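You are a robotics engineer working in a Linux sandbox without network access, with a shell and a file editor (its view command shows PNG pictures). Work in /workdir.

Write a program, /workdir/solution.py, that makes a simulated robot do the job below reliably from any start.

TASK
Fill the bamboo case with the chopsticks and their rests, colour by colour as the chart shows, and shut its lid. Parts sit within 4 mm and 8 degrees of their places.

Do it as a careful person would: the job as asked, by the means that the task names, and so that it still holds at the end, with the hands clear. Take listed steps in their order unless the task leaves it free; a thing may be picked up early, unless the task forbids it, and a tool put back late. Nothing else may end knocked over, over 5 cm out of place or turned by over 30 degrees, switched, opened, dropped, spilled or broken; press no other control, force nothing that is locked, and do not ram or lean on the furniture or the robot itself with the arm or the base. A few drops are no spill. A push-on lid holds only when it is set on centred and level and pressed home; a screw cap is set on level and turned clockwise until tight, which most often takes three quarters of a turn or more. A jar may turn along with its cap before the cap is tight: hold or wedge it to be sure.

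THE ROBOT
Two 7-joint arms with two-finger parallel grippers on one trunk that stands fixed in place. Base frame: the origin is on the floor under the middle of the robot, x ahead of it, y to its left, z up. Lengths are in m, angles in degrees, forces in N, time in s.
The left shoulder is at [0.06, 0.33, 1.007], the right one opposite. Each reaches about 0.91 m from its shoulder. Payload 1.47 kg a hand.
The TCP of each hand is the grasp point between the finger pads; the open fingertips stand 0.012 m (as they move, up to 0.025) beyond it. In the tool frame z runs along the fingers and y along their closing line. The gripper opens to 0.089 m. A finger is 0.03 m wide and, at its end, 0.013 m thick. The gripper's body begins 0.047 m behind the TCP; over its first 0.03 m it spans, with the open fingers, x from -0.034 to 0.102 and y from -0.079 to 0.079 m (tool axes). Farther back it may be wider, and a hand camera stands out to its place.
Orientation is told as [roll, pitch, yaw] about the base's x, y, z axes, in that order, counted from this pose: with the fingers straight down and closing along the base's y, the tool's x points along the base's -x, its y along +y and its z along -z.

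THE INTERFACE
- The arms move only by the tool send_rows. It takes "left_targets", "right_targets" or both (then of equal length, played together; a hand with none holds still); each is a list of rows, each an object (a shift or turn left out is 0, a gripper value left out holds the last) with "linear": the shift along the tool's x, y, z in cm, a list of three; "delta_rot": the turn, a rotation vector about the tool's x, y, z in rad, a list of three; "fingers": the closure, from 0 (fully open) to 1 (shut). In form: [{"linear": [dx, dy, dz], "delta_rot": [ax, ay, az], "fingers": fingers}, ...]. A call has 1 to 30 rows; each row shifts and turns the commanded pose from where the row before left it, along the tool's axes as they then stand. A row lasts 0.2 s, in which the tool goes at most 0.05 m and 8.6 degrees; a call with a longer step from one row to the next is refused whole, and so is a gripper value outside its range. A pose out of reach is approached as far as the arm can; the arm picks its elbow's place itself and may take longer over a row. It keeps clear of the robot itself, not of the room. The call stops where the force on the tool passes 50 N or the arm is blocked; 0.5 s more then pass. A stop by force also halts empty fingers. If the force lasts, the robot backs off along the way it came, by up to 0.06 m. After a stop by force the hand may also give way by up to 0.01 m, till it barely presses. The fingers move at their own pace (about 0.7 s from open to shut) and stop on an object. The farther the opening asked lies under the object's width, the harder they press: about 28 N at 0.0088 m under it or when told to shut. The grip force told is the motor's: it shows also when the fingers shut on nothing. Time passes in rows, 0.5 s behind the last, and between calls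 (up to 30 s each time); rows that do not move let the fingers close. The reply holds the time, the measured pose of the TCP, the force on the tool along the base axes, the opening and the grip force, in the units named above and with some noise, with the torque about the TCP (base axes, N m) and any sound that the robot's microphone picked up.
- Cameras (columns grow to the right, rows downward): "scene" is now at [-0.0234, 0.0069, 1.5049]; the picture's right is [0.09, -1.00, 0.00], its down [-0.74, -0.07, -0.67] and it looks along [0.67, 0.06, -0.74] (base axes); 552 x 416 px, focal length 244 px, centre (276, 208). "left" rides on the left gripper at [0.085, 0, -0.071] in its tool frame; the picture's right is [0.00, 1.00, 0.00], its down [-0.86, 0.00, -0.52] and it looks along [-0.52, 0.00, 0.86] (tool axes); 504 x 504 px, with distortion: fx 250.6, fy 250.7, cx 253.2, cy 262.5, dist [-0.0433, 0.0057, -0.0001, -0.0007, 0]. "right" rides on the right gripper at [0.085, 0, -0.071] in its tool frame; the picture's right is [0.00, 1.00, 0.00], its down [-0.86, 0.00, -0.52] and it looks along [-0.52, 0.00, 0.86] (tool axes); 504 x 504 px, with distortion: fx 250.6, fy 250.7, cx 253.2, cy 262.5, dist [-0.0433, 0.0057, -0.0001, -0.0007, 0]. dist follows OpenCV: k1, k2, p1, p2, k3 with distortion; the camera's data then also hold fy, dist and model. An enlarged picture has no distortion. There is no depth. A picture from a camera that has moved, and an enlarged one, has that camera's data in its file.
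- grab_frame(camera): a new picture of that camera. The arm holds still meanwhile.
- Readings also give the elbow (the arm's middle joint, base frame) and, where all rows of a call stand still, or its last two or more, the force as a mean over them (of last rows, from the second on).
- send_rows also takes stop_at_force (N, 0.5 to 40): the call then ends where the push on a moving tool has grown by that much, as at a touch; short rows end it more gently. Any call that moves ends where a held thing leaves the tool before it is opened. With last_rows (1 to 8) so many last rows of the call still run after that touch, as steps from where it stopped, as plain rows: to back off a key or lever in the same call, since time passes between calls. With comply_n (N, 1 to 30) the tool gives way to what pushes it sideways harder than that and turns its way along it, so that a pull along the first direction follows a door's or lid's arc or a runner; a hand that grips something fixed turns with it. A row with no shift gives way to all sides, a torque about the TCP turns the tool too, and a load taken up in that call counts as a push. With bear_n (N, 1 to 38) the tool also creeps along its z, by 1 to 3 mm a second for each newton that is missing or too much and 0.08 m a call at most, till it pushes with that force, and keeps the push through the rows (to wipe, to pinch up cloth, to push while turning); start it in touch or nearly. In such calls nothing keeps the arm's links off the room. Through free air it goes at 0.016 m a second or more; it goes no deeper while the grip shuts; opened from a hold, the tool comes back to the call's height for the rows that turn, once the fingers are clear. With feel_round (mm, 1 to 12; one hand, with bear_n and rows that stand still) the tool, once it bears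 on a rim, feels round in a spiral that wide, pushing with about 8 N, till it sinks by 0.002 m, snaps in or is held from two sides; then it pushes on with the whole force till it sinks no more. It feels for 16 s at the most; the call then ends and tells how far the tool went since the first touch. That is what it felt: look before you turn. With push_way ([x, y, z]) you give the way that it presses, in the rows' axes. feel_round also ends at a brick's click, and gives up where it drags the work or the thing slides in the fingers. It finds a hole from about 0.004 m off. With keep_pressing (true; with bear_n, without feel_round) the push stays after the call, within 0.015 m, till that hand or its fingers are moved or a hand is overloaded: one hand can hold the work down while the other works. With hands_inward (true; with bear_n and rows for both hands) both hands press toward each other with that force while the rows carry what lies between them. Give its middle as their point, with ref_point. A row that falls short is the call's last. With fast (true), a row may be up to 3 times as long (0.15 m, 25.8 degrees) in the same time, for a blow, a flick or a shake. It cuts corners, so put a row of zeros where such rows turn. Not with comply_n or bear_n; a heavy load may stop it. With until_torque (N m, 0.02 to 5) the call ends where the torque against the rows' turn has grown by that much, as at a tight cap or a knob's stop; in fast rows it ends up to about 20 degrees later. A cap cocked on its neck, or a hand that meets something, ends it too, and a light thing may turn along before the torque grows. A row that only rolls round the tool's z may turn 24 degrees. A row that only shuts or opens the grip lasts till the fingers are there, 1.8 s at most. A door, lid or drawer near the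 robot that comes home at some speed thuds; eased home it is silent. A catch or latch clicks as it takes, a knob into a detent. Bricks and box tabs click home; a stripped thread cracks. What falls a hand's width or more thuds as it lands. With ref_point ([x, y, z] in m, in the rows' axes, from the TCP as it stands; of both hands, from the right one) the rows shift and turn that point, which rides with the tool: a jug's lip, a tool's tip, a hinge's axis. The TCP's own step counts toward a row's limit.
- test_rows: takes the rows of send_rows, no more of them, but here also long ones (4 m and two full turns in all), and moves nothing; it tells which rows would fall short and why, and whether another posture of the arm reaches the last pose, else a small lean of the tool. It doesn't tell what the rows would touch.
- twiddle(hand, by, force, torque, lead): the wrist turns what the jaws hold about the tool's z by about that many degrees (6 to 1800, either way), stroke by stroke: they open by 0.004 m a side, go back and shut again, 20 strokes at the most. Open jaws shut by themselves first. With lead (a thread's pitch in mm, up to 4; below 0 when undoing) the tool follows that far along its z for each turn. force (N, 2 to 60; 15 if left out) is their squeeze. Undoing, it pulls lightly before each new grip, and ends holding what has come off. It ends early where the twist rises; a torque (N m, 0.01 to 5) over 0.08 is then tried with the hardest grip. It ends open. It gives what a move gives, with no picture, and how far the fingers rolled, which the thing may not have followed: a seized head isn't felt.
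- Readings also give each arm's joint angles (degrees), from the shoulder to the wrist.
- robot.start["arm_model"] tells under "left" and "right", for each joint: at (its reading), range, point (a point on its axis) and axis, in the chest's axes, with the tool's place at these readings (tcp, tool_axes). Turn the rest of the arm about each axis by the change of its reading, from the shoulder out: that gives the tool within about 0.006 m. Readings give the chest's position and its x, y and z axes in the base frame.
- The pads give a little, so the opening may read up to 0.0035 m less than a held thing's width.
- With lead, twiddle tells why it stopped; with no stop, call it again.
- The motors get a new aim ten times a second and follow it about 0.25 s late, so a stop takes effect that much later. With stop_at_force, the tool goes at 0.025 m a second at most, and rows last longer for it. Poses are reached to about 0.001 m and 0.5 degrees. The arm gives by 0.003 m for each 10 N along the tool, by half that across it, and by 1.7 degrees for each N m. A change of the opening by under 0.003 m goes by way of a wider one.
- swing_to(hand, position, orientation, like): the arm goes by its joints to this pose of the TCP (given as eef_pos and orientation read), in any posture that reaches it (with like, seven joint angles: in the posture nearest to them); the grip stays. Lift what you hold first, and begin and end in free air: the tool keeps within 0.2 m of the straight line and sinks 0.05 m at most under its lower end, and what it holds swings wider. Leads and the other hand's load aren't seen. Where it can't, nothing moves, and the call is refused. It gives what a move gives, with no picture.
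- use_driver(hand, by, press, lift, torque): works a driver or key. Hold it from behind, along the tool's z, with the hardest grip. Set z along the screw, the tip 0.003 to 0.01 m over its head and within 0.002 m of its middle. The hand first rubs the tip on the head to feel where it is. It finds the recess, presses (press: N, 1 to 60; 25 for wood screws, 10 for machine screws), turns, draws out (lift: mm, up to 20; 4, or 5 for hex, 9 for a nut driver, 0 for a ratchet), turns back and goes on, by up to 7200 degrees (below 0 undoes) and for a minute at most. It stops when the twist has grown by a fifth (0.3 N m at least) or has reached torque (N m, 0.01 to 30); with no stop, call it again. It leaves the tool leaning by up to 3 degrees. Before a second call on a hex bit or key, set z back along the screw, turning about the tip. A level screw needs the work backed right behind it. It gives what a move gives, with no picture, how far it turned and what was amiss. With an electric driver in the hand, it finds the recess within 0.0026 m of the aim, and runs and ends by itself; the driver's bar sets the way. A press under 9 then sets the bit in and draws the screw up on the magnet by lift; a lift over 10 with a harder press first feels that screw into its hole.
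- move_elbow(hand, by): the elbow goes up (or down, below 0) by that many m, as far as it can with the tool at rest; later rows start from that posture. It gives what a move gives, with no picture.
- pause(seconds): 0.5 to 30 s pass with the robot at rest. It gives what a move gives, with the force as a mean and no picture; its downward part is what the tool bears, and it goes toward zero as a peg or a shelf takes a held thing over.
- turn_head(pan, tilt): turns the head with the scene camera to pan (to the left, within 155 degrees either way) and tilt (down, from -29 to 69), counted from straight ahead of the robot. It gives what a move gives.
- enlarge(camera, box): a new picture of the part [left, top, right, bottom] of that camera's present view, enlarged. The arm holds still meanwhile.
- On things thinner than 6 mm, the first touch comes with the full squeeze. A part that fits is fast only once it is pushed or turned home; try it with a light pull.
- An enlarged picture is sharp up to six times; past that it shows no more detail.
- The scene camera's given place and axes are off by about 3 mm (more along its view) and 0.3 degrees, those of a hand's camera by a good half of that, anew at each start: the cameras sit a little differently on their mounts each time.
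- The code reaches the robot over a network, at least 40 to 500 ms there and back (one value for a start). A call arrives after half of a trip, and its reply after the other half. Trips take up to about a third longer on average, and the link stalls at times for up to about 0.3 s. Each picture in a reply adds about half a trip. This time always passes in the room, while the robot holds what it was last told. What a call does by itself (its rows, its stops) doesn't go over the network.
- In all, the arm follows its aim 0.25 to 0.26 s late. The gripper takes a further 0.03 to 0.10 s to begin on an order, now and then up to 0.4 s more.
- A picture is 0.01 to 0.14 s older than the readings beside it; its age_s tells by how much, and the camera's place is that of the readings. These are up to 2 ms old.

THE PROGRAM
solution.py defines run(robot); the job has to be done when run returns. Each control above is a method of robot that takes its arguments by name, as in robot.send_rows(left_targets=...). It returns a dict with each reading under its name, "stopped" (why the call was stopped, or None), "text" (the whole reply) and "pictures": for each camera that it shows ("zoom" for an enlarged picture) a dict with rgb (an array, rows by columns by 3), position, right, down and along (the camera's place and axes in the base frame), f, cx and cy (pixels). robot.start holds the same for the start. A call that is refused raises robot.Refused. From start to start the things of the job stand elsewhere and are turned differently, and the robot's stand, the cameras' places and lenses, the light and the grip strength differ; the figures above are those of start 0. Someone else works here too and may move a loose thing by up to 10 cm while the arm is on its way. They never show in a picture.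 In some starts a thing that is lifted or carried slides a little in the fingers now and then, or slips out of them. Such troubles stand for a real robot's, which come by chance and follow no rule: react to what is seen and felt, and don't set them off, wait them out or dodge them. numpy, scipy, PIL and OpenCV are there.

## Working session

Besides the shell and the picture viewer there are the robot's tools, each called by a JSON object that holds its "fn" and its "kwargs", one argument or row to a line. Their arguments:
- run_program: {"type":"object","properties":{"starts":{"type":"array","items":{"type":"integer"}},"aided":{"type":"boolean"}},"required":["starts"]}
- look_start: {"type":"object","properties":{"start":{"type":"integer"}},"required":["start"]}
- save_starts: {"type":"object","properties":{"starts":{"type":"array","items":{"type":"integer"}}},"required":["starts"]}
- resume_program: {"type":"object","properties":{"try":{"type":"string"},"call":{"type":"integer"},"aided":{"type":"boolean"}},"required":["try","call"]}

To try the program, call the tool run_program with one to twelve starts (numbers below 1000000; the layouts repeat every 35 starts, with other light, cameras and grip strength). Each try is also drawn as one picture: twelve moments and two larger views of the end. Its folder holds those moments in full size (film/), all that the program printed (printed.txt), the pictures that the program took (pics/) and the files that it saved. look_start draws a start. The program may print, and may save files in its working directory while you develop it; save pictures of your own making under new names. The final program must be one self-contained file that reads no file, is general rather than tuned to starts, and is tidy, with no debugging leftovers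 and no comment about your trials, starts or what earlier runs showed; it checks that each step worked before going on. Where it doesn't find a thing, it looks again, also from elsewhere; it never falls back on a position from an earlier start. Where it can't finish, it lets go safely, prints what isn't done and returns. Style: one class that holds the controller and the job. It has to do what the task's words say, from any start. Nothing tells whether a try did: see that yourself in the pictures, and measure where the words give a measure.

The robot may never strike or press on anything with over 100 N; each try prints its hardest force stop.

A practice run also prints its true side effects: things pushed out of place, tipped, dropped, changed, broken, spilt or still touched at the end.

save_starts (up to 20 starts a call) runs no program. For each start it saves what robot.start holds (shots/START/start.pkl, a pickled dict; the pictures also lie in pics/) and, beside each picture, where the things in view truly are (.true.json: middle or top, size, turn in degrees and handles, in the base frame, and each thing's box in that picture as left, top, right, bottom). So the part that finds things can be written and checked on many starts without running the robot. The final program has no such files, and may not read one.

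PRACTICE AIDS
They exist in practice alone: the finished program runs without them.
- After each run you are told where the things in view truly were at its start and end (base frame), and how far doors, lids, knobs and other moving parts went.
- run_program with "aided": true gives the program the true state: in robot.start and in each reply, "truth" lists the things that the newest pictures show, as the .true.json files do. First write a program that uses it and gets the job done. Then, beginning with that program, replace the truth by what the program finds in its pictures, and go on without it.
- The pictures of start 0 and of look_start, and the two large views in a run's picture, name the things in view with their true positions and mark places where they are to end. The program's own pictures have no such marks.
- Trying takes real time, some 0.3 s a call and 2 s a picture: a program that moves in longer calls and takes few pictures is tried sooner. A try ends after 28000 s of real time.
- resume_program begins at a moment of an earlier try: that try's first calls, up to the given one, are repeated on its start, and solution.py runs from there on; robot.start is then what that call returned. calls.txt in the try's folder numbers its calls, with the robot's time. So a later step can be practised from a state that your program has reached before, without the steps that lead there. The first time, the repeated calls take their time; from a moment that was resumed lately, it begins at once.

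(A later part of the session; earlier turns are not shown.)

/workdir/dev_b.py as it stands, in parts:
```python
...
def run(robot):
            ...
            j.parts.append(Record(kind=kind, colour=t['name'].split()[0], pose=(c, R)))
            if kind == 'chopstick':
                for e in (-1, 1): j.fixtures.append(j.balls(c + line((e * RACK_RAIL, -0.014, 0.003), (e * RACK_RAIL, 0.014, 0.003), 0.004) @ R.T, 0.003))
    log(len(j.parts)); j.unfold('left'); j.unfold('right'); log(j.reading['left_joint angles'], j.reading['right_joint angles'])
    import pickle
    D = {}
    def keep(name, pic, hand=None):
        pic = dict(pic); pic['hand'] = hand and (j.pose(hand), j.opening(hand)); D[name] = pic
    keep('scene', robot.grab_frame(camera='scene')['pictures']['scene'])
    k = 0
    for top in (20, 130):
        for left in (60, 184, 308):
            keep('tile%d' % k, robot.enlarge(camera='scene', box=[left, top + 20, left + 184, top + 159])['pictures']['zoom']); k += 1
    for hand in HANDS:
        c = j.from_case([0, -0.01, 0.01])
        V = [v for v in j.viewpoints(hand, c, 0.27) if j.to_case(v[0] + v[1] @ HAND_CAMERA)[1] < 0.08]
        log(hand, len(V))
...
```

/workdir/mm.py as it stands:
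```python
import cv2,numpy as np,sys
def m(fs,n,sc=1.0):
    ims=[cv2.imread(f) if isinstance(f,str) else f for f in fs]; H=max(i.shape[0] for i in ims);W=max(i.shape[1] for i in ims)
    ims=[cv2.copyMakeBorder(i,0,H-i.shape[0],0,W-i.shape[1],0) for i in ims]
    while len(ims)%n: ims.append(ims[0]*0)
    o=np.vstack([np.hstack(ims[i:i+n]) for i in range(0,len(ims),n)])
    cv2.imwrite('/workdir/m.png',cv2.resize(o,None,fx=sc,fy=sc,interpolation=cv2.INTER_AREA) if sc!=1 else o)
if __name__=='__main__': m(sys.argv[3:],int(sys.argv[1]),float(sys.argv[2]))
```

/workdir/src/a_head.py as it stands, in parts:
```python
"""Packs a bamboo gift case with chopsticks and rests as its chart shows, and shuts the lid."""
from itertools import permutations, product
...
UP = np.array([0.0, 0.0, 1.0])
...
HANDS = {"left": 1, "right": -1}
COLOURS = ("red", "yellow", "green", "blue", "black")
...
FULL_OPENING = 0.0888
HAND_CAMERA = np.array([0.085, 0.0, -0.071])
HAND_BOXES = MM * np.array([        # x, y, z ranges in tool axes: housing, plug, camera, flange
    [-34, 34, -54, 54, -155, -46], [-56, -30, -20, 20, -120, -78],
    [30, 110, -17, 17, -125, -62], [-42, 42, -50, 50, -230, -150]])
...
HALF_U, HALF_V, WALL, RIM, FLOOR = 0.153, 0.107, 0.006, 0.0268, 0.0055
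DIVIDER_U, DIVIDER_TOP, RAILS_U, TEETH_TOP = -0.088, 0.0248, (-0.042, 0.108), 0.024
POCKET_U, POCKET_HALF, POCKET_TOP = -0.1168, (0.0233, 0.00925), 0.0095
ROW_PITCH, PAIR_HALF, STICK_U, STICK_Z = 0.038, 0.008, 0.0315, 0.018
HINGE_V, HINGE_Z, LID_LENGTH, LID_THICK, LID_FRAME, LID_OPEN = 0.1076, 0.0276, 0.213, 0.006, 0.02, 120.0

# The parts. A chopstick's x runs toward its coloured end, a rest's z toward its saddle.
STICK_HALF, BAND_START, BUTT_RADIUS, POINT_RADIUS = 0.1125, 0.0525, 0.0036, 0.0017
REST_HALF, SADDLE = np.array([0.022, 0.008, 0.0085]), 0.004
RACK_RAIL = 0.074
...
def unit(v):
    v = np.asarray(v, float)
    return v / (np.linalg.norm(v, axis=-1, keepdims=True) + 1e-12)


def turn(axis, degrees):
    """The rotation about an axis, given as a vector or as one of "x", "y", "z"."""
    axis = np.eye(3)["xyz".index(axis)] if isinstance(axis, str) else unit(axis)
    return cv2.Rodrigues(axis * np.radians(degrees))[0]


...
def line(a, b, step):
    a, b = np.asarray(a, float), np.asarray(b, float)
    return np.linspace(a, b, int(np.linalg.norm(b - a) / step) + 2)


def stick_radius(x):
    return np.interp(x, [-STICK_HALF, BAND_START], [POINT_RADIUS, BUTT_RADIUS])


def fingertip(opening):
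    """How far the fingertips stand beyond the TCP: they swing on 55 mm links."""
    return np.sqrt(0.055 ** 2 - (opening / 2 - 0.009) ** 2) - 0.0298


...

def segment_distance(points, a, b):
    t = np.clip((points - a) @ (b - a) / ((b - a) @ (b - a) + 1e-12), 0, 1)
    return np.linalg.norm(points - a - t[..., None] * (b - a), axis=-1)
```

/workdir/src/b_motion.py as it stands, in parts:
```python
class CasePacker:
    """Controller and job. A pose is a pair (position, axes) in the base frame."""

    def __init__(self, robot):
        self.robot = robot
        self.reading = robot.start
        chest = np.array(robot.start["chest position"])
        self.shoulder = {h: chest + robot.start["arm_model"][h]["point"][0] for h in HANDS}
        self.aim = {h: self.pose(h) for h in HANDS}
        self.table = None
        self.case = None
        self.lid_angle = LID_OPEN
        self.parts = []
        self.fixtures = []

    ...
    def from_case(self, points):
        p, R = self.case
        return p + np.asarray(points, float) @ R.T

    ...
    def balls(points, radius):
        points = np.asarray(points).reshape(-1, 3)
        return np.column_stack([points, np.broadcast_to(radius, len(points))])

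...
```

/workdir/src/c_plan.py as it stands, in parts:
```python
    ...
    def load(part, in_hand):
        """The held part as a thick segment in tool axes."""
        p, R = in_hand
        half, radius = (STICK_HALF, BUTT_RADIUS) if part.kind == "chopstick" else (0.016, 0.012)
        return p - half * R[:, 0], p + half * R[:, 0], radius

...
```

View /workdir/m.png

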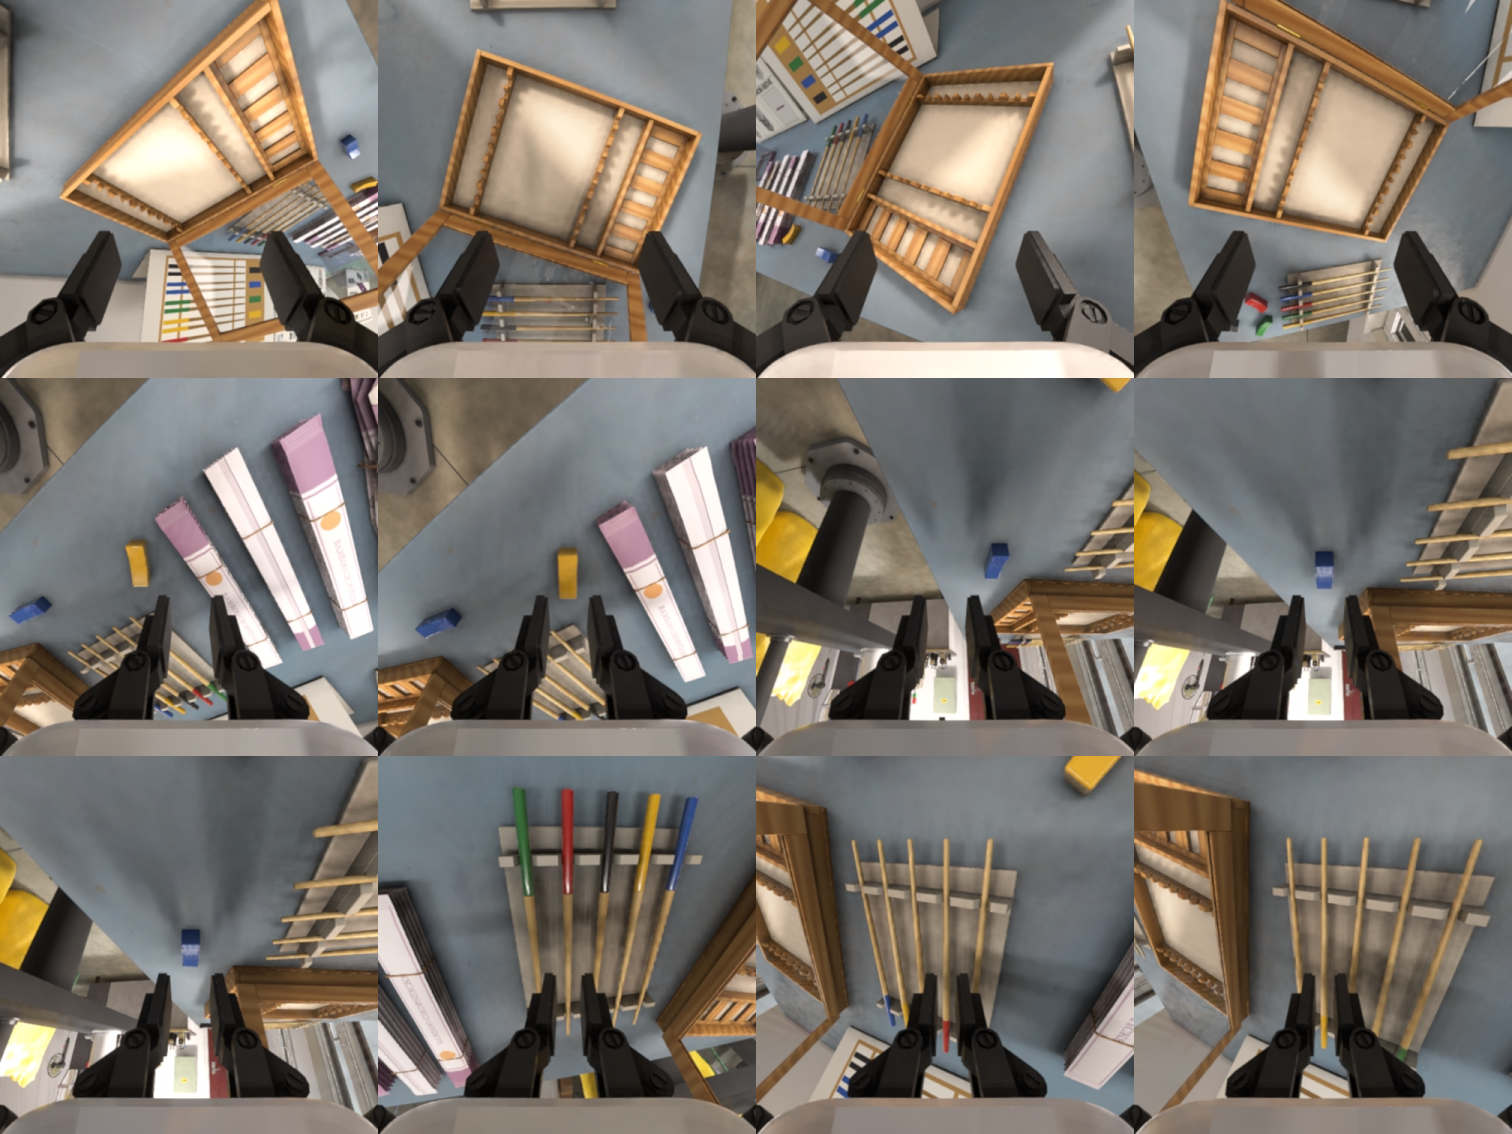

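```bash
cd /workdir; cat > src/f_see.py <<'EOF'
    # ------------------------------------------------------------------ pictures

    def picture(self, camera, data):
        """A picture with its camera's data and, for each pixel, how like wood and each colour it is."""
        rgb = cv2.GaussianBlur(np.asarray(data["rgb"], np.float32), (0, 0), 0.6)
        r, g, b = np.moveaxis(np.log(rgb + 6), 2, 0)
        like = {"wood": r - b, "red": r - g - 0.6 * abs(g - b), "yellow": g - b - 1.2 * abs(r - g),
                "green": 1.5 * (g - np.maximum(r, b)), "blue": b - np.maximum(r, g), "black": -0.7 * np.maximum(r, np.maximum(g, b))}
        return Record(camera=camera, rgb=rgb, like=like, eye=np.array(data["position"], float),
                      axes=np.array([data["right"], data["down"], data["along"]], float).T,
                      focal=np.array([data["f"], data.get("fy", data["f"])]), centre=np.array([data["cx"], data["cy"]]),
                      lens=data.get("dist", [0] * 5), hand=(self.pose(camera), self.opening(camera)) if camera in HANDS else None)

    def snap(self, camera):
        return self.picture(camera, self.robot.grab_frame(camera=camera)["pictures"][camera])

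    def panorama(self, points=None):
        """The scene camera's picture, three times enlarged and made sharp round the points."""
        whole = self.robot.grab_frame(camera="scene")["pictures"]["scene"]
        size = np.array(np.shape(whole["rgb"])[1::-1])
        canvas = cv2.resize(np.asarray(whole["rgb"]), None, fx=3, fy=3, interpolation=cv2.INTER_CUBIC)
        if points is not None:
            pixels, tile = self.project(self.picture("scene", whole), points), size // 3
            low, high = np.clip(pixels.min(0), 0, size - tile), np.clip(pixels.max(0) - tile, 0, size - tile)
            counts = np.ceil(np.maximum(high - low, 0) / (tile - 4)).astype(int) + 1
            for corner in product(*(np.linspace(a, b, n) if n > 1 else [(a + b) / 2] for a, b, n in zip(low, high, counts))):
                box = [int(v) for v in (*corner, *(corner + tile))]
                zoom = self.robot.enlarge(camera="scene", box=box)["pictures"]["zoom"]
                scale = 3 * whole["f"] / zoom["f"]
                shift = [3 * whole[c] - scale * (zoom[c] - 0.5) - 0.5 for c in ("cx", "cy")]
                cv2.warpAffine(np.asarray(zoom["rgb"]), np.column_stack([scale * np.eye(2), shift]), canvas.shape[1::-1],
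                               canvas, cv2.INTER_CUBIC, cv2.BORDER_TRANSPARENT)
        return self.picture("scene", {**whole, "rgb": canvas, **{key: 3 * whole[key] for key in ("f", "cx", "cy")}})

    def station(self, picture):
        """The camera's place and axes, put right by what is known of its mount."""
        mount = self.mounts[picture.camera]
        return picture.eye + picture.axes @ mount[:3], picture.axes @ cv2.Rodrigues(mount[3:])[0]

    def project(self, picture, points):
        eye, axes = self.station(picture)
        local = (np.asarray(points, float) - eye) @ axes
        x, y = np.moveaxis(local[..., :2] / np.maximum(local[..., 2:], 0.01), -1, 0).clip(-2, 2)
        k1, k2, p1, p2, k3 = picture.lens
        r2 = x * x + y * y
        gain = 1 + r2 * (k1 + r2 * (k2 + r2 * k3)) + 2 * (p1 * y + p2 * x)
        return picture.centre + picture.focal * np.stack([x * gain + p2 * r2, y * gain + p1 * r2], -1)

    @staticmethod
    def sample(image, pixels):
        at = np.float32(pixels - 0.5)
        return cv2.remap(image, at[..., 0], at[..., 1], cv2.INTER_LINEAR, borderMode=cv2.BORDER_REPLICATE)

    def in_sight(self, picture, points):
        """Which points lie in the picture, hidden neither by the case and its lid nor by the camera's own hand."""
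        eye = self.station(picture)[0]
        pixels = self.project(picture, points)
        seen = ((pixels > 6) & (pixels < np.array(picture.rgb.shape[1::-1]) - 6)).all(1)
        solids = [(self.case, CASE_BOXES), (self.lid_pose(self.lid_angle), LID_BOXES)]
        if picture.hand:
            pose, opening = picture.hand
            tip, pad = fingertip(opening), opening / 2 + 0.0007
            boxes = [[-0.036, 0.036, -0.07, 0.07, -0.1, -0.045]]
            for side in (-1, 1):
                boxes.append([-0.017, 0.017, *sorted((side * pad, side * (pad + 0.015))), tip - 0.06, tip + 0.001])
                boxes.append([-0.02, 0.02, *sorted((side * (pad + 0.004), side * (pad + 0.05))), -0.05, tip - 0.03])
            solids.append((pose, np.array(boxes)))
        for (p, R), boxes in solids:
            seen &= ~crosses((points - p) @ R, (eye - p) @ R, boxes)
        return seen

    # ------------------------------------------------------------------ outlines
    # An outline is a list of (points, tangents, outward directions, colour inside) in the thing's
    # axes, as seen from an eye that is given in those axes.

    @staticmethod
    def case_outline(eye):
        u, v, bar = HALF_U - WALL, HALF_V - WALL, 0.003
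        ends = [DIVIDER_U + bar, RAILS_U[0] - bar, RAILS_U[0] + bar, RAILS_U[1] - bar, RAILS_U[1] + bar, u]
        rings = [(-HALF_U, HALF_U, -HALF_V, HALF_V, 1, 0.0, (RIM, RIM, None, RIM))]
        rings += [(ends[i], ends[i + 1], -v, v, -1, FLOOR, (RIM, right, RIM, left))
                  for i, left, right in ((0, DIVIDER_TOP, None), (2, None, None), (4, None, RIM))]
        rings += [(POCKET_U - POCKET_HALF[0], POCKET_U + POCKET_HALF[0], row - POCKET_HALF[1], row + POCKET_HALF[1],
                   -1, FLOOR, (POCKET_TOP,) * 4) for row in ROW_PITCH * np.arange(-2, 3)]
        outline = []
        for u0, u1, v0, v1, sense, foot, tops in rings:
            corners = np.array([(u0, v0, 0), (u1, v0, 0), (u1, v1, 0), (u0, v1, 0)])
            for a, b, top in zip(corners, np.roll(corners, -1, 0), tops):
                along = unit(b - a)
                outward = sense * np.cross(along, UP)
                height = foot if (eye - a) @ outward > 0 else top
                if height is not None:
                    outline.append((line(a + 0.005 * along, b - 0.005 * along, 0.012) + height * UP, along, outward, "wood"))
        return outline

    @staticmethod
    def prism_outline(profile, half, eye, colour, step):
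        """The outline of a profile (x, z; counter-clockwise) drawn out along y."""
        corners = np.insert(np.array(profile, float), 1, 0.0, axis=1)
        y = np.array([0.0, 1.0, 0.0])
        sides = np.roll(corners, -1, 0) - corners
        normals = np.cross(y, unit(sides))
        facing = ((eye - corners) * normals).sum(1) > 0
        outline = []
        for i, (a, side, normal) in enumerate(zip(corners, sides, normals)):
            for sign in (-1, 1):
                if facing[i] != (sign * eye[1] > half):
                    outline.append((line(a + 0.12 * side, a + 0.88 * side, step) + sign * half * y, side, normal + sign * y, colour))
            if facing[i] != facing[i - 1]:
                outline.append((line(a - 0.75 * half * y, a + 0.75 * half * y, step), y, normal + normals[i - 1], colour))
        return outline

    def lid_outline(self, eye):
        profile = [(-HALF_U, 0), (HALF_U, 0), (HALF_U, LID_THICK), (-HALF_U, LID_THICK)]
        shift = np.array([0, LID_LENGTH / 2, 0])
        return [(points - shift, *rest) for points, *rest in self.prism_outline(profile, LID_LENGTH / 2, eye + shift, "wood", 0.012)
                if points[:, 1].min() < LID_LENGTH / 2 - 0.001]

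    def part_outline(self, part, eye):
        if part.kind == "rest":
            a, half, h = REST_HALF
            saddle = [(a * t, h - SADDLE * (1 - t * t)) for t in np.linspace(1, -1, 7)]
            return self.prism_outline([(-a, -h), (a, -h)] + saddle, half, eye, part.colour, 0.004)
        x = np.array([1.0, 0.0, 0.0])
        toward = unit(eye * [0, 1, 1])
        across = np.cross(x, toward)
        outline = []
        for first, last, step, colour in ((0.004 - STICK_HALF, BAND_START - 0.004, 0.009, "wood"),
                                          (BAND_START + 0.004, STICK_HALF - 0.004, 0.005, part.colour)):
            axis = line(first * x, last * x, step)
            outline += [(axis + side * stick_radius(axis[:, :1]) * across, x, side * across, colour) for side in (-1, 1)]
        spread = np.linspace(-0.3, 0.3, 3)[:, None] * across
        butt = STICK_HALF * x + BUTT_RADIUS * (spread + np.sign(STICK_HALF - eye[0]) * 0.8 * toward)
        return outline + [(BAND_START * x + BUTT_RADIUS * (spread + toward), across, -x, part.colour),
                          (butt, across, x, part.colour), (POINT_RADIUS * spread - STICK_HALF * x, across, -x, "wood")]

    # ------------------------------------------------------------------ fitting outlines to pictures

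    def edges(self, picture, outline, pose, radius):
        """Seeks the picture's edges within the radius of the outline. Gives the points of the outline that
        are in sight, their image's gradient across the edge, and how many pixels off the edge lies (or nan)."""
        p, R = pose
        eye = self.station(picture)[0]
        pieces = outline((eye - p) @ R)
        local, tangents, outward = (np.vstack([np.broadcast_to(piece[i], piece[0].shape) for piece in pieces]) for i in range(3))
        colours = np.concatenate([[piece[3]] * len(piece[0]) for piece in pieces])
        points = p + local @ R.T
        seen = self.in_sight(picture, points + 0.0015 * unit(eye - points))
        points, tangents, outward, colours = points[seen], tangents[seen] @ R.T, outward[seen] @ R.T, colours[seen]
        if not seen.any():
            return points, points, np.zeros(0)
        pixels = self.project(picture, points)
        motion = (self.project(picture, points[:, None] + 1e-4 * np.eye(3)) - pixels[:, None]) / 1e-4
        along = unit(np.einsum("nk,nkj->nj", tangents, motion))
        normal = along[:, ::-1] * [1, -1]
        normal *= np.sign(np.einsum("nk,nkj,nj->n", outward, motion, normal))[:, None]
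        gradient = np.einsum("nkj,nj->nk", motion, normal)
        steps = np.linspace(-1, 1, 41)
        offsets = np.maximum(radius * np.linalg.norm(gradient, axis=1), 2.0)[:, None] * steps

        def drop(image, span):
            return sum(sign * self.sample(image, pixels[:, None] + (offsets[..., None] - sign * span) * normal[:, None]
                                          + side * along[:, None]) for sign in (-1, 1) for side in (-1, 0, 1)) / 3

        gate = sum(drop(picture.like[colour], 2.0) * (colours == colour)[:, None] for colour in set(colours))
        strength = np.linalg.norm(drop(picture.rgb, 0.8), axis=2) * np.clip((gate - 0.02) / 0.12, 0, 1)
        strength *= np.clip(gate, 0.05, 1) ** (1 if radius > 0.002 else 0)
        best = (np.sqrt(strength) * np.exp(-0.5 * steps ** 2)).argmax(1)[:, None]
        peak, at = (np.take_along_axis(values, best, 1) for values in (strength, offsets))
        weights = np.maximum(strength - 0.6 * peak, 0) * (abs(offsets - at) < 1.5) + 1e-9
        found = (np.take_along_axis(gate, best, 1) > 0.06) & (peak > 0.5) & (abs(steps[best]) < 1)
        return points, gradient, np.where(found[:, 0], (weights * offsets).sum(1) / weights.sum(1), np.nan)

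    def fit(self, pictures, outline, pose, leeway, radii, calibrate=False):
        """Moves the pose, within its leeway (m and rad, own axes), till the outline lies on the pictures' edges.
        Gives the pose and, for each picture, the share of the outline that was found and its number of points."""
        cameras = sorted(self.mounts) if calibrate else []
        leeway = np.r_[leeway, [v for camera in cameras for v in MOUNT_LEEWAY]] + 1e-7
        total = np.r_[np.zeros(6), [v for camera in cameras for v in self.mounts[camera]]]
        for radius in radii:
            p, R = pose
            rows, misses, scales = [], [], []
            for picture in pictures:
                points, gradient, miss = self.edges(picture, outline, pose, radius)
                eye, axes = self.station(picture)
                row = [gradient @ R, np.cross(points - p, gradient) @ R]
                for camera in cameras:
                    row += [-(camera == picture.camera) * v @ axes for v in (gradient, np.cross(points - eye, gradient))]
                found = ~np.isnan(miss)
                rows.append(np.hstack(row)[found])
                misses.append(miss[found])
                scales.append(np.maximum(0.3 * radius * np.linalg.norm(gradient[found], axis=1), 0.5))
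            J, miss, scale = np.vstack(rows) * leeway, np.concatenate(misses), np.concatenate(scales)
            step = np.zeros(len(leeway))
            for widen in (3, 2, 1, 1, 1):
                weight = 1 / ((widen * scale) ** 2 + (miss - J @ step) ** 2)
                step = np.linalg.solve((J.T * weight) @ J + np.eye(len(step)), J.T @ (weight * miss) - total / leeway)
            step *= leeway
            total += step
            pose = p + R @ step[:3], R @ cv2.Rodrigues(step[3:6])[0]
            self.mounts.update(zip(cameras, total[6:].reshape(-1, 6).copy()))
        shares = []
        for picture in pictures:
            _, gradient, miss = self.edges(picture, outline, pose, 0.0015)
            good = abs(miss) < np.maximum(0.0006 * np.linalg.norm(gradient, axis=1), 0.9)
            shares.append((good.sum() / max(len(good), 1), len(good)))
        return pose, np.array(shares)

    def lid_pose(self, degrees):
        """The lid's axes: x along the hinge, y from the free edge to the hinge, z out of its outer face."""
        return self.from_case([0, HINGE_V, HINGE_Z]), self.case[1] @ turn("x", -degrees)

EOF
python - <<'EOF'
s=open('src/a_head.py').read()
s=s.replace('''# The parts. A''','''CASE_BOXES = np.array(
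    [[u - 0.003, u + 0.003, -HALF_V, HALF_V, 0, top] for u, top in (
        (0.003 - HALF_U, RIM), (HALF_U - 0.003, RIM), (DIVIDER_U, DIVIDER_TOP), (RAILS_U[0], TEETH_TOP), (RAILS_U[1], TEETH_TOP))]
    + [[-HALF_U, HALF_U, v - 0.003, v + 0.003, 0, RIM] for v in (0.003 - HALF_V, HALF_V - 0.003)]
    + [[u - 0.0035, u + 0.0035, -HALF_V, HALF_V, 0, POCKET_TOP] for u in (POCKET_U - 0.0268, POCKET_U + 0.0268)]
    + [[-HALF_U, DIVIDER_U, v - 0.00975, v + 0.00975, 0, POCKET_TOP] for v in ROW_PITCH * np.arange(-2.5, 3)])
LID_BOXES = np.array(
    [[u, u + LID_FRAME, -LID_LENGTH, 0, 0, LID_THICK] for u in (-HALF_U, HALF_U - LID_FRAME)]
    + [[-HALF_U, HALF_U, v, v + LID_FRAME, 0, LID_THICK] for v in (-LID_LENGTH, -LID_FRAME)])

# The parts. A''').replace("LID_OPEN = 0.1076, 0.0276, 0.213, 0.006, 0.02, 120.0\n\n","LID_OPEN = 0.1076, 0.0276, 0.213, 0.006, 0.02, 120.0\n")
s=s.replace("HAND_CAMERA = np.array([0.085, 0.0, -0.071])\n","HAND_CAMERA = np.array([0.085, 0.0, -0.071])\nMOUNT_LEEWAY = (0.003,) * 3 + (0.005,) * 3\n")
s=s.replace('''def segment_distance(''','''def crosses(points, eye, boxes):
    """Whether a box stands between each point and the eye."""
    way = (eye - points)[:, None] + 1e-12
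    a, b = (boxes[:, ::2] - points[:, None]) / way, (boxes[:, 1::2] - points[:, None]) / way
    enter, leave = np.minimum(a, b).max(2), np.maximum(a, b).min(2)
    return (leave > np.maximum(enter, 0) + 0.001).any(1)


def segment_distance(''')
open('src/a_head.py','w').write(s)
s=open('src/b_motion.py').read()
s=s.replace("        self.table = None\n","        self.mounts = {camera: np.zeros(6) for camera in (\"scene\", *HANDS)}\n        self.table = None\n")
open('src/b_motion.py','w').write(s)
EOF
cat > offline.py <<'EOF'
import sys,pickle,json,time,types,glob,numpy as np
np.set_printoptions(suppress=True,linewidth=200,precision=2)
def log(*a): pass
exec(''.join(open(f).read() for f in sorted(glob.glob('/workdir/src/*.py'))))
class Rob: pass
def truth(s):
    T={}
    for c in ['scene','left','right']:
        for t in json.load(open(f'/workdir/shots/{s%35}/pics/000_{c}.true.json'))['things']: T[(t['name'],tuple(t['centre']))]=t
    return [t for t in T.values() if 'yaw' in t and 'lid' not in t['name']]
def make(s):
    r=Rob(); r.start=pickle.load(open(f'/workdir/shots/{s%35}/start.pkl','rb')); j=CasePacker(r); j.table=0.74
    for t in truth(s):
        c=np.array(t['centre']); R=turn('z',t['yaw'])
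        if 'case' in t['name']: j.case=(np.array([c[0],c[1],0.74]),R)
        elif t['name'].split()[0] in COLOURS:
            kind='rest' if t['name'].endswith('rest') else 'chopstick'; c[2]=0.7485 if kind=='rest' else 0.758
            j.parts.append(Record(kind=kind,colour=t['name'].split()[0],pose=(c,R)))
            if kind=='chopstick':
                for e in (-1,1): j.fixtures.append(j.balls(c+line((e*RACK_RAIL,-0.014,0.003),(e*RACK_RAIL,0.014,0.003),0.004)@R.T,0.003))
    return j
def yaw(R): return np.degrees(np.arctan2(R[1,0],R[0,0]))
def pic(j,name,d):
    p=j.picture(name.split('_')[0] if name[0] in 'lr' else 'scene',d); p.hand=d.get('hand'); return p
def pano(j,D):
    w=D['scene']; canvas=cv2.resize(w['rgb'],None,fx=3,fy=3,interpolation=cv2.INTER_CUBIC)
    for k in range(6):
        z=D['tile%d'%k]; sc=3*w['f']/z['f']; sh=[3*w[c]-sc*(z[c]-0.5)-0.5 for c in('cx','cy')]
        cv2.warpAffine(z['rgb'],np.column_stack([sc*np.eye(2),sh]),canvas.shape[1::-1],canvas,cv2.INTER_CUBIC,cv2.BORDER_TRANSPARENT)
    return j.picture('scene',{**w,'rgb':canvas,**{k:3*w[k] for k in('f','cx','cy')}})
def overlay(j,p,outline,pose,size=360,pad=12,radius=0.0015):
    P,g,m=j.edges(p,outline,pose,radius)
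    if not len(P): return np.zeros((size,size,3),np.uint8)
    u=j.project(p,P); c=(u.min(0)+u.max(0))/2; sc=size/((u.max(0)-u.min(0)).max()+2*pad)
    im=cv2.warpAffine(p.rgb.astype(np.uint8)[:,:,::-1],np.column_stack([sc*np.eye(2),size/2-sc*(c-0.5)-0.5]),(size,size),flags=cv2.INTER_CUBIC)
    for q,e,gg in zip((u-c)*sc+size/2-0.5,m,g):
        ok=abs(e)<max(0.0006*np.linalg.norm(gg),0.9)
        cv2.circle(im,tuple(np.round(q*16).astype(int)),18,(255,255,0) if ok else (255,0,255),-1,cv2.LINE_AA,4)
    return im
EOF
cat > t_cal.py <<'EOF'
from offline import *
from mm import m
CASE_LEEWAY=(0.02,0.02,0.01,0,0,0.1)
def cal(s,verbose=True,only=None):
    j=make(s); D=pickle.load(open(f'runs/016_start{s}/data.pkl','rb'))
    S=pano(j,D); P={k:pic(j,k,d) for k,d in D.items() if k[0] in 'lr'}
    C=[P[k] for k in P if 'cal' in k and (only is None or k.startswith(only))]+[S]
    t0=time.time(); j.case=(j.case[0]+[0.004,-0.003,0.002],j.case[1])
    for radii in ((0.012,0.008,0.005),(0.003,0.002,0.0015,0.001,0.001)):
        j.case,sh=j.fit(C,j.case_outline,j.case,CASE_LEEWAY,radii,calibrate=True)
    if verbose:
        print(s,'%.1fs'%(time.time()-t0),j.case[0]*1000,'%.2f'%yaw(j.case[1]),sh[:,0])
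        for c in j.mounts: print('   ',c,j.mounts[c][:3]*1000,np.degrees(j.mounts[c][3:]))
    return j,S,P
if __name__=='__main__':
  for s in (54,76,119,133,43):
    j,S,P=cal(s,only='left' if s==43 else None)
    o=[]
    for k,p in P.items():
        if 'cal' in k:
            q,sh=j.fit([p],j.case_outline,j.case,(0.02,0.02,0,0,0,0.1),(0.02,0.012,0.006,0.003,0.0015,0.001)); o.append('%.1f,%.1f,%.2f'%(*(1000*(q[0]-j.case[0])[:2]),yaw(q[1])-yaw(j.case[1])))
    print('    ',' | '.join(o))
    if s==76: m([overlay(j,p,j.case_outline,j.case,500) for p in (P['left_cal0'],P['left_cal1'],P['left_cal3'],P['right_cal0'],P['right_cal2'],S)],3)
EOF
python t_cal.py
```

```text
54 2.2s [544.22 247.09 739.52] -170.43 [0.98 0.92 0.83 0.84 0.99 0.87 0.89 0.82 0.85]
    scene [-1.17 -2.41 -4.01] [-0.11 -0.01 -0.18]
    left [ 0.29 -0.92  0.24] [-0.02  0.19 -0.1 ]
    right [0.6  0.52 1.15] [0.25 0.05 0.17]
     0.0,0.0,0.00 | 0.2,0.1,0.01 | 0.1,-0.2,0.08 | 0.1,-0.1,-0.00 | -0.1,-0.1,0.02 | -0.1,-0.0,0.02 | 0.0,0.1,0.00 | -0.0,-0.1,-0.04
76 1.7s [708.24  41.14 739.45] -91.13 [0.93 0.94 0.88 0.88 0.82 0.97 0.72 0.91 0.96]
    scene [-1.22 -0.72 -0.63] [-0.05 -0.05  0.14]
    left [ 0.04 -1.97  0.39] [ 0.2  -0.13  0.11]
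    right [-0.33  1.47  4.12] [0.02 0.07 0.1 ]
     -0.1,-0.0,-0.02 | -0.1,-0.1,0.02 | -0.2,0.0,0.02 | 0.0,-0.0,0.03 | 0.1,0.1,0.02 | 0.1,0.0,-0.02 | 0.4,0.2,0.13 | 0.0,-0.2,-0.04
119 1.5s [531.9  246.95 739.39] -89.49 [0.96 0.89 0.85 0.88 0.84 0.97 0.83 0.93 0.87]
    scene [ 1.02 -0.72  1.97] [-0.15  0.23  0.01]
    left [-1.74  0.83 -0.11] [-0.05  0.14 -0.31]
    right [-2.82  1.83  2.92] [-0.01 -0.05 -0.13]
     0.2,-0.1,0.05 | 0.1,0.0,0.06 | 0.1,0.1,-0.02 | 0.0,0.1,-0.02 | -0.2,0.1,0.00 | 0.0,-0.0,-0.03 | -0.2,-0.1,0.01 | -0.1,-0.1,0.05
133 1.6s [497.92 153.13 739.72] -91.49 [0.94 0.92 0.84 0.89 0.79 0.96 0.74 0.92 0.92]
    scene [-2.75 -0.78 -2.33] [-0.15  0.04  0.16]
    left [-0.54 -0.93  1.6 ] [ 0.06 -0.22 -0.13]
    right [ 0.   -0.42  0.84] [0.04 0.06 0.03]
     -0.2,-0.0,0.05 | -0.1,0.1,-0.07 | 0.1,0.0,-0.05 | -0.1,-0.2,-0.04 | 0.0,0.1,0.06 | 0.1,0.1,-0.03 | 0.1,0.1,0.06 | 0.1,0.2,0.01
43 1.0s [720.09 148.61 740.04] -19.26 [0.95 0.93 0.95 0.91 0.88]
    scene [ 5.7  -0.6  -7.17] [-0.14 -0.15  0.12]
    left [-0.57 -1.45 -0.61] [-0.03  0.04 -0.05]
    right [0. 0. 0.] [0. 0. 0.]
     -0.1,0.1,-0.04 | 0.2,-0.1,0.02 | -0.1,0.1,0.03 | -0.0,-0.0,0.01 | 10.4,6.0,3.90 | 7.8,7.2,3.92 | 11.9,7.2,3.81 | 8.1,8.7,3.88
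```

```bash
cd /workdir; ls; wc -l src/*.py; cat src/a_head.py
```

```text
dev_a.py
dev_b.py
dev_head.py
fit28.pkl
lib0.py
m.png
m2.png
meas.py
meas2.py
meas3.py
meas4.py
mm.py
mont.py
off_lid.py
offline.py
pics
rect.py
runs
shots
solution.py
src
start0
t_cal.py
tab.py
  105 src/a_head.py
  302 src/b_motion.py
  101 src/c_plan.py
   36 src/d_act.py
   73 src/e_lid.py
  212 src/f_see.py
  829 total
"""Packs a bamboo gift case with chopsticks and rests as its chart shows, and shuts the lid."""
from itertools import permutations, product
from types import SimpleNamespace as Record

import cv2
import numpy as np
from scipy.sparse.csgraph import dijkstra
from scipy.spatial.transform import Rotation

MM = 0.001
UP = np.array([0.0, 0.0, 1.0])
FINGERS_DOWN = np.diag([-1.0, 1.0, -1.0])
HANDS = {"left": 1, "right": -1}
COLOURS = ("red", "yellow", "green", "blue", "black")

# The arm and its gripper.
UPPER_ARM, FOREARM, FOREARM_KINK = 0.2977, 0.3512, np.radians(12.7)
WRIST_BACK, WRIST_OFFSET = 0.2468, 0.076
FULL_OPENING = 0.0888
HAND_CAMERA = np.array([0.085, 0.0, -0.071])
MOUNT_LEEWAY = (0.003,) * 3 + (0.005,) * 3
HAND_BOXES = MM * np.array([        # x, y, z ranges in tool axes: housing, plug, camera, flange
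    [-34, 34, -54, 54, -155, -46], [-56, -30, -20, 20, -120, -78],
    [30, 110, -17, 17, -125, -62], [-42, 42, -50, 50, -230, -150]])

# The case, in its own axes: u from the pockets to the coloured ends, v toward the hinge, z up.
HALF_U, HALF_V, WALL, RIM, FLOOR = 0.153, 0.107, 0.006, 0.0268, 0.0055
DIVIDER_U, DIVIDER_TOP, RAILS_U, TEETH_TOP = -0.088, 0.0248, (-0.042, 0.108), 0.024
POCKET_U, POCKET_HALF, POCKET_TOP = -0.1168, (0.0233, 0.00925), 0.0095
ROW_PITCH, PAIR_HALF, STICK_U, STICK_Z = 0.038, 0.008, 0.0315, 0.018
HINGE_V, HINGE_Z, LID_LENGTH, LID_THICK, LID_FRAME, LID_OPEN = 0.1076, 0.0276, 0.213, 0.006, 0.02, 120.0
CASE_BOXES = np.array(
    [[u - 0.003, u + 0.003, -HALF_V, HALF_V, 0, top] for u, top in (
        (0.003 - HALF_U, RIM), (HALF_U - 0.003, RIM), (DIVIDER_U, DIVIDER_TOP), (RAILS_U[0], TEETH_TOP), (RAILS_U[1], TEETH_TOP))]
    + [[-HALF_U, HALF_U, v - 0.003, v + 0.003, 0, RIM] for v in (0.003 - HALF_V, HALF_V - 0.003)]
    + [[u - 0.0035, u + 0.0035, -HALF_V, HALF_V, 0, POCKET_TOP] for u in (POCKET_U - 0.0268, POCKET_U + 0.0268)]
    + [[-HALF_U, DIVIDER_U, v - 0.00975, v + 0.00975, 0, POCKET_TOP] for v in ROW_PITCH * np.arange(-2.5, 3)])
LID_BOXES = np.array(
    [[u, u + LID_FRAME, -LID_LENGTH, 0, 0, LID_THICK] for u in (-HALF_U, HALF_U - LID_FRAME)]
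    + [[-HALF_U, HALF_U, v, v + LID_FRAME, 0, LID_THICK] for v in (-LID_LENGTH, -LID_FRAME)])

# The parts. A chopstick's x runs toward its coloured end, a rest's z toward its saddle.
STICK_HALF, BAND_START, BUTT_RADIUS, POINT_RADIUS = 0.1125, 0.0525, 0.0036, 0.0017
REST_HALF, SADDLE = np.array([0.022, 0.008, 0.0085]), 0.004
RACK_RAIL = 0.074
LID_REACH, WEDGE = 0.009, 52.0


def unit(v):
    v = np.asarray(v, float)
    return v / (np.linalg.norm(v, axis=-1, keepdims=True) + 1e-12)


def turn(axis, degrees):
    """The rotation about an axis, given as a vector or as one of "x", "y", "z"."""
    axis = np.eye(3)["xyz".index(axis)] if isinstance(axis, str) else unit(axis)
    return cv2.Rodrigues(axis * np.radians(degrees))[0]


def rotvec(R):
    return Rotation.from_matrix(R).as_rotvec()


def angle_between(A, B):
    return np.degrees(np.arccos(np.clip((np.trace(A.T @ B) - 1) / 2, -1, 1)))


def level_axes(direction):
    """Axes with x along the direction and z as nearly upward as that allows."""
    x = unit(direction)
    y = unit(np.cross(UP, x))
    return np.stack([x, y, np.cross(x, y)], 1)


def line(a, b, step):
    a, b = np.asarray(a, float), np.asarray(b, float)
    return np.linspace(a, b, int(np.linalg.norm(b - a) / step) + 2)


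def stick_radius(x):
    return np.interp(x, [-STICK_HALF, BAND_START], [POINT_RADIUS, BUTT_RADIUS])


def fingertip(opening):
    """How far the fingertips stand beyond the TCP: they swing on 55 mm links."""
    return np.sqrt(0.055 ** 2 - (opening / 2 - 0.009) ** 2) - 0.0298


def box_distance(points, low, high):
    d = np.maximum(low - points, points - high)
    return np.linalg.norm(np.maximum(d, 0), axis=-1) + np.minimum(d.max(-1), 0)


def crosses(points, eye, boxes):
    """Whether a box stands between each point and the eye."""
    way = (eye - points)[:, None] + 1e-12
    a, b = (boxes[:, ::2] - points[:, None]) / way, (boxes[:, 1::2] - points[:, None]) / way
    enter, leave = np.minimum(a, b).max(2), np.maximum(a, b).min(2)
    return (leave > np.maximum(enter, 0) + 0.001).any(1)


def segment_distance(points, a, b):
    t = np.clip((points - a) @ (b - a) / ((b - a) @ (b - a) + 1e-12), 0, 1)
    return np.linalg.norm(points - a - t[..., None] * (b - a), axis=-1)
```

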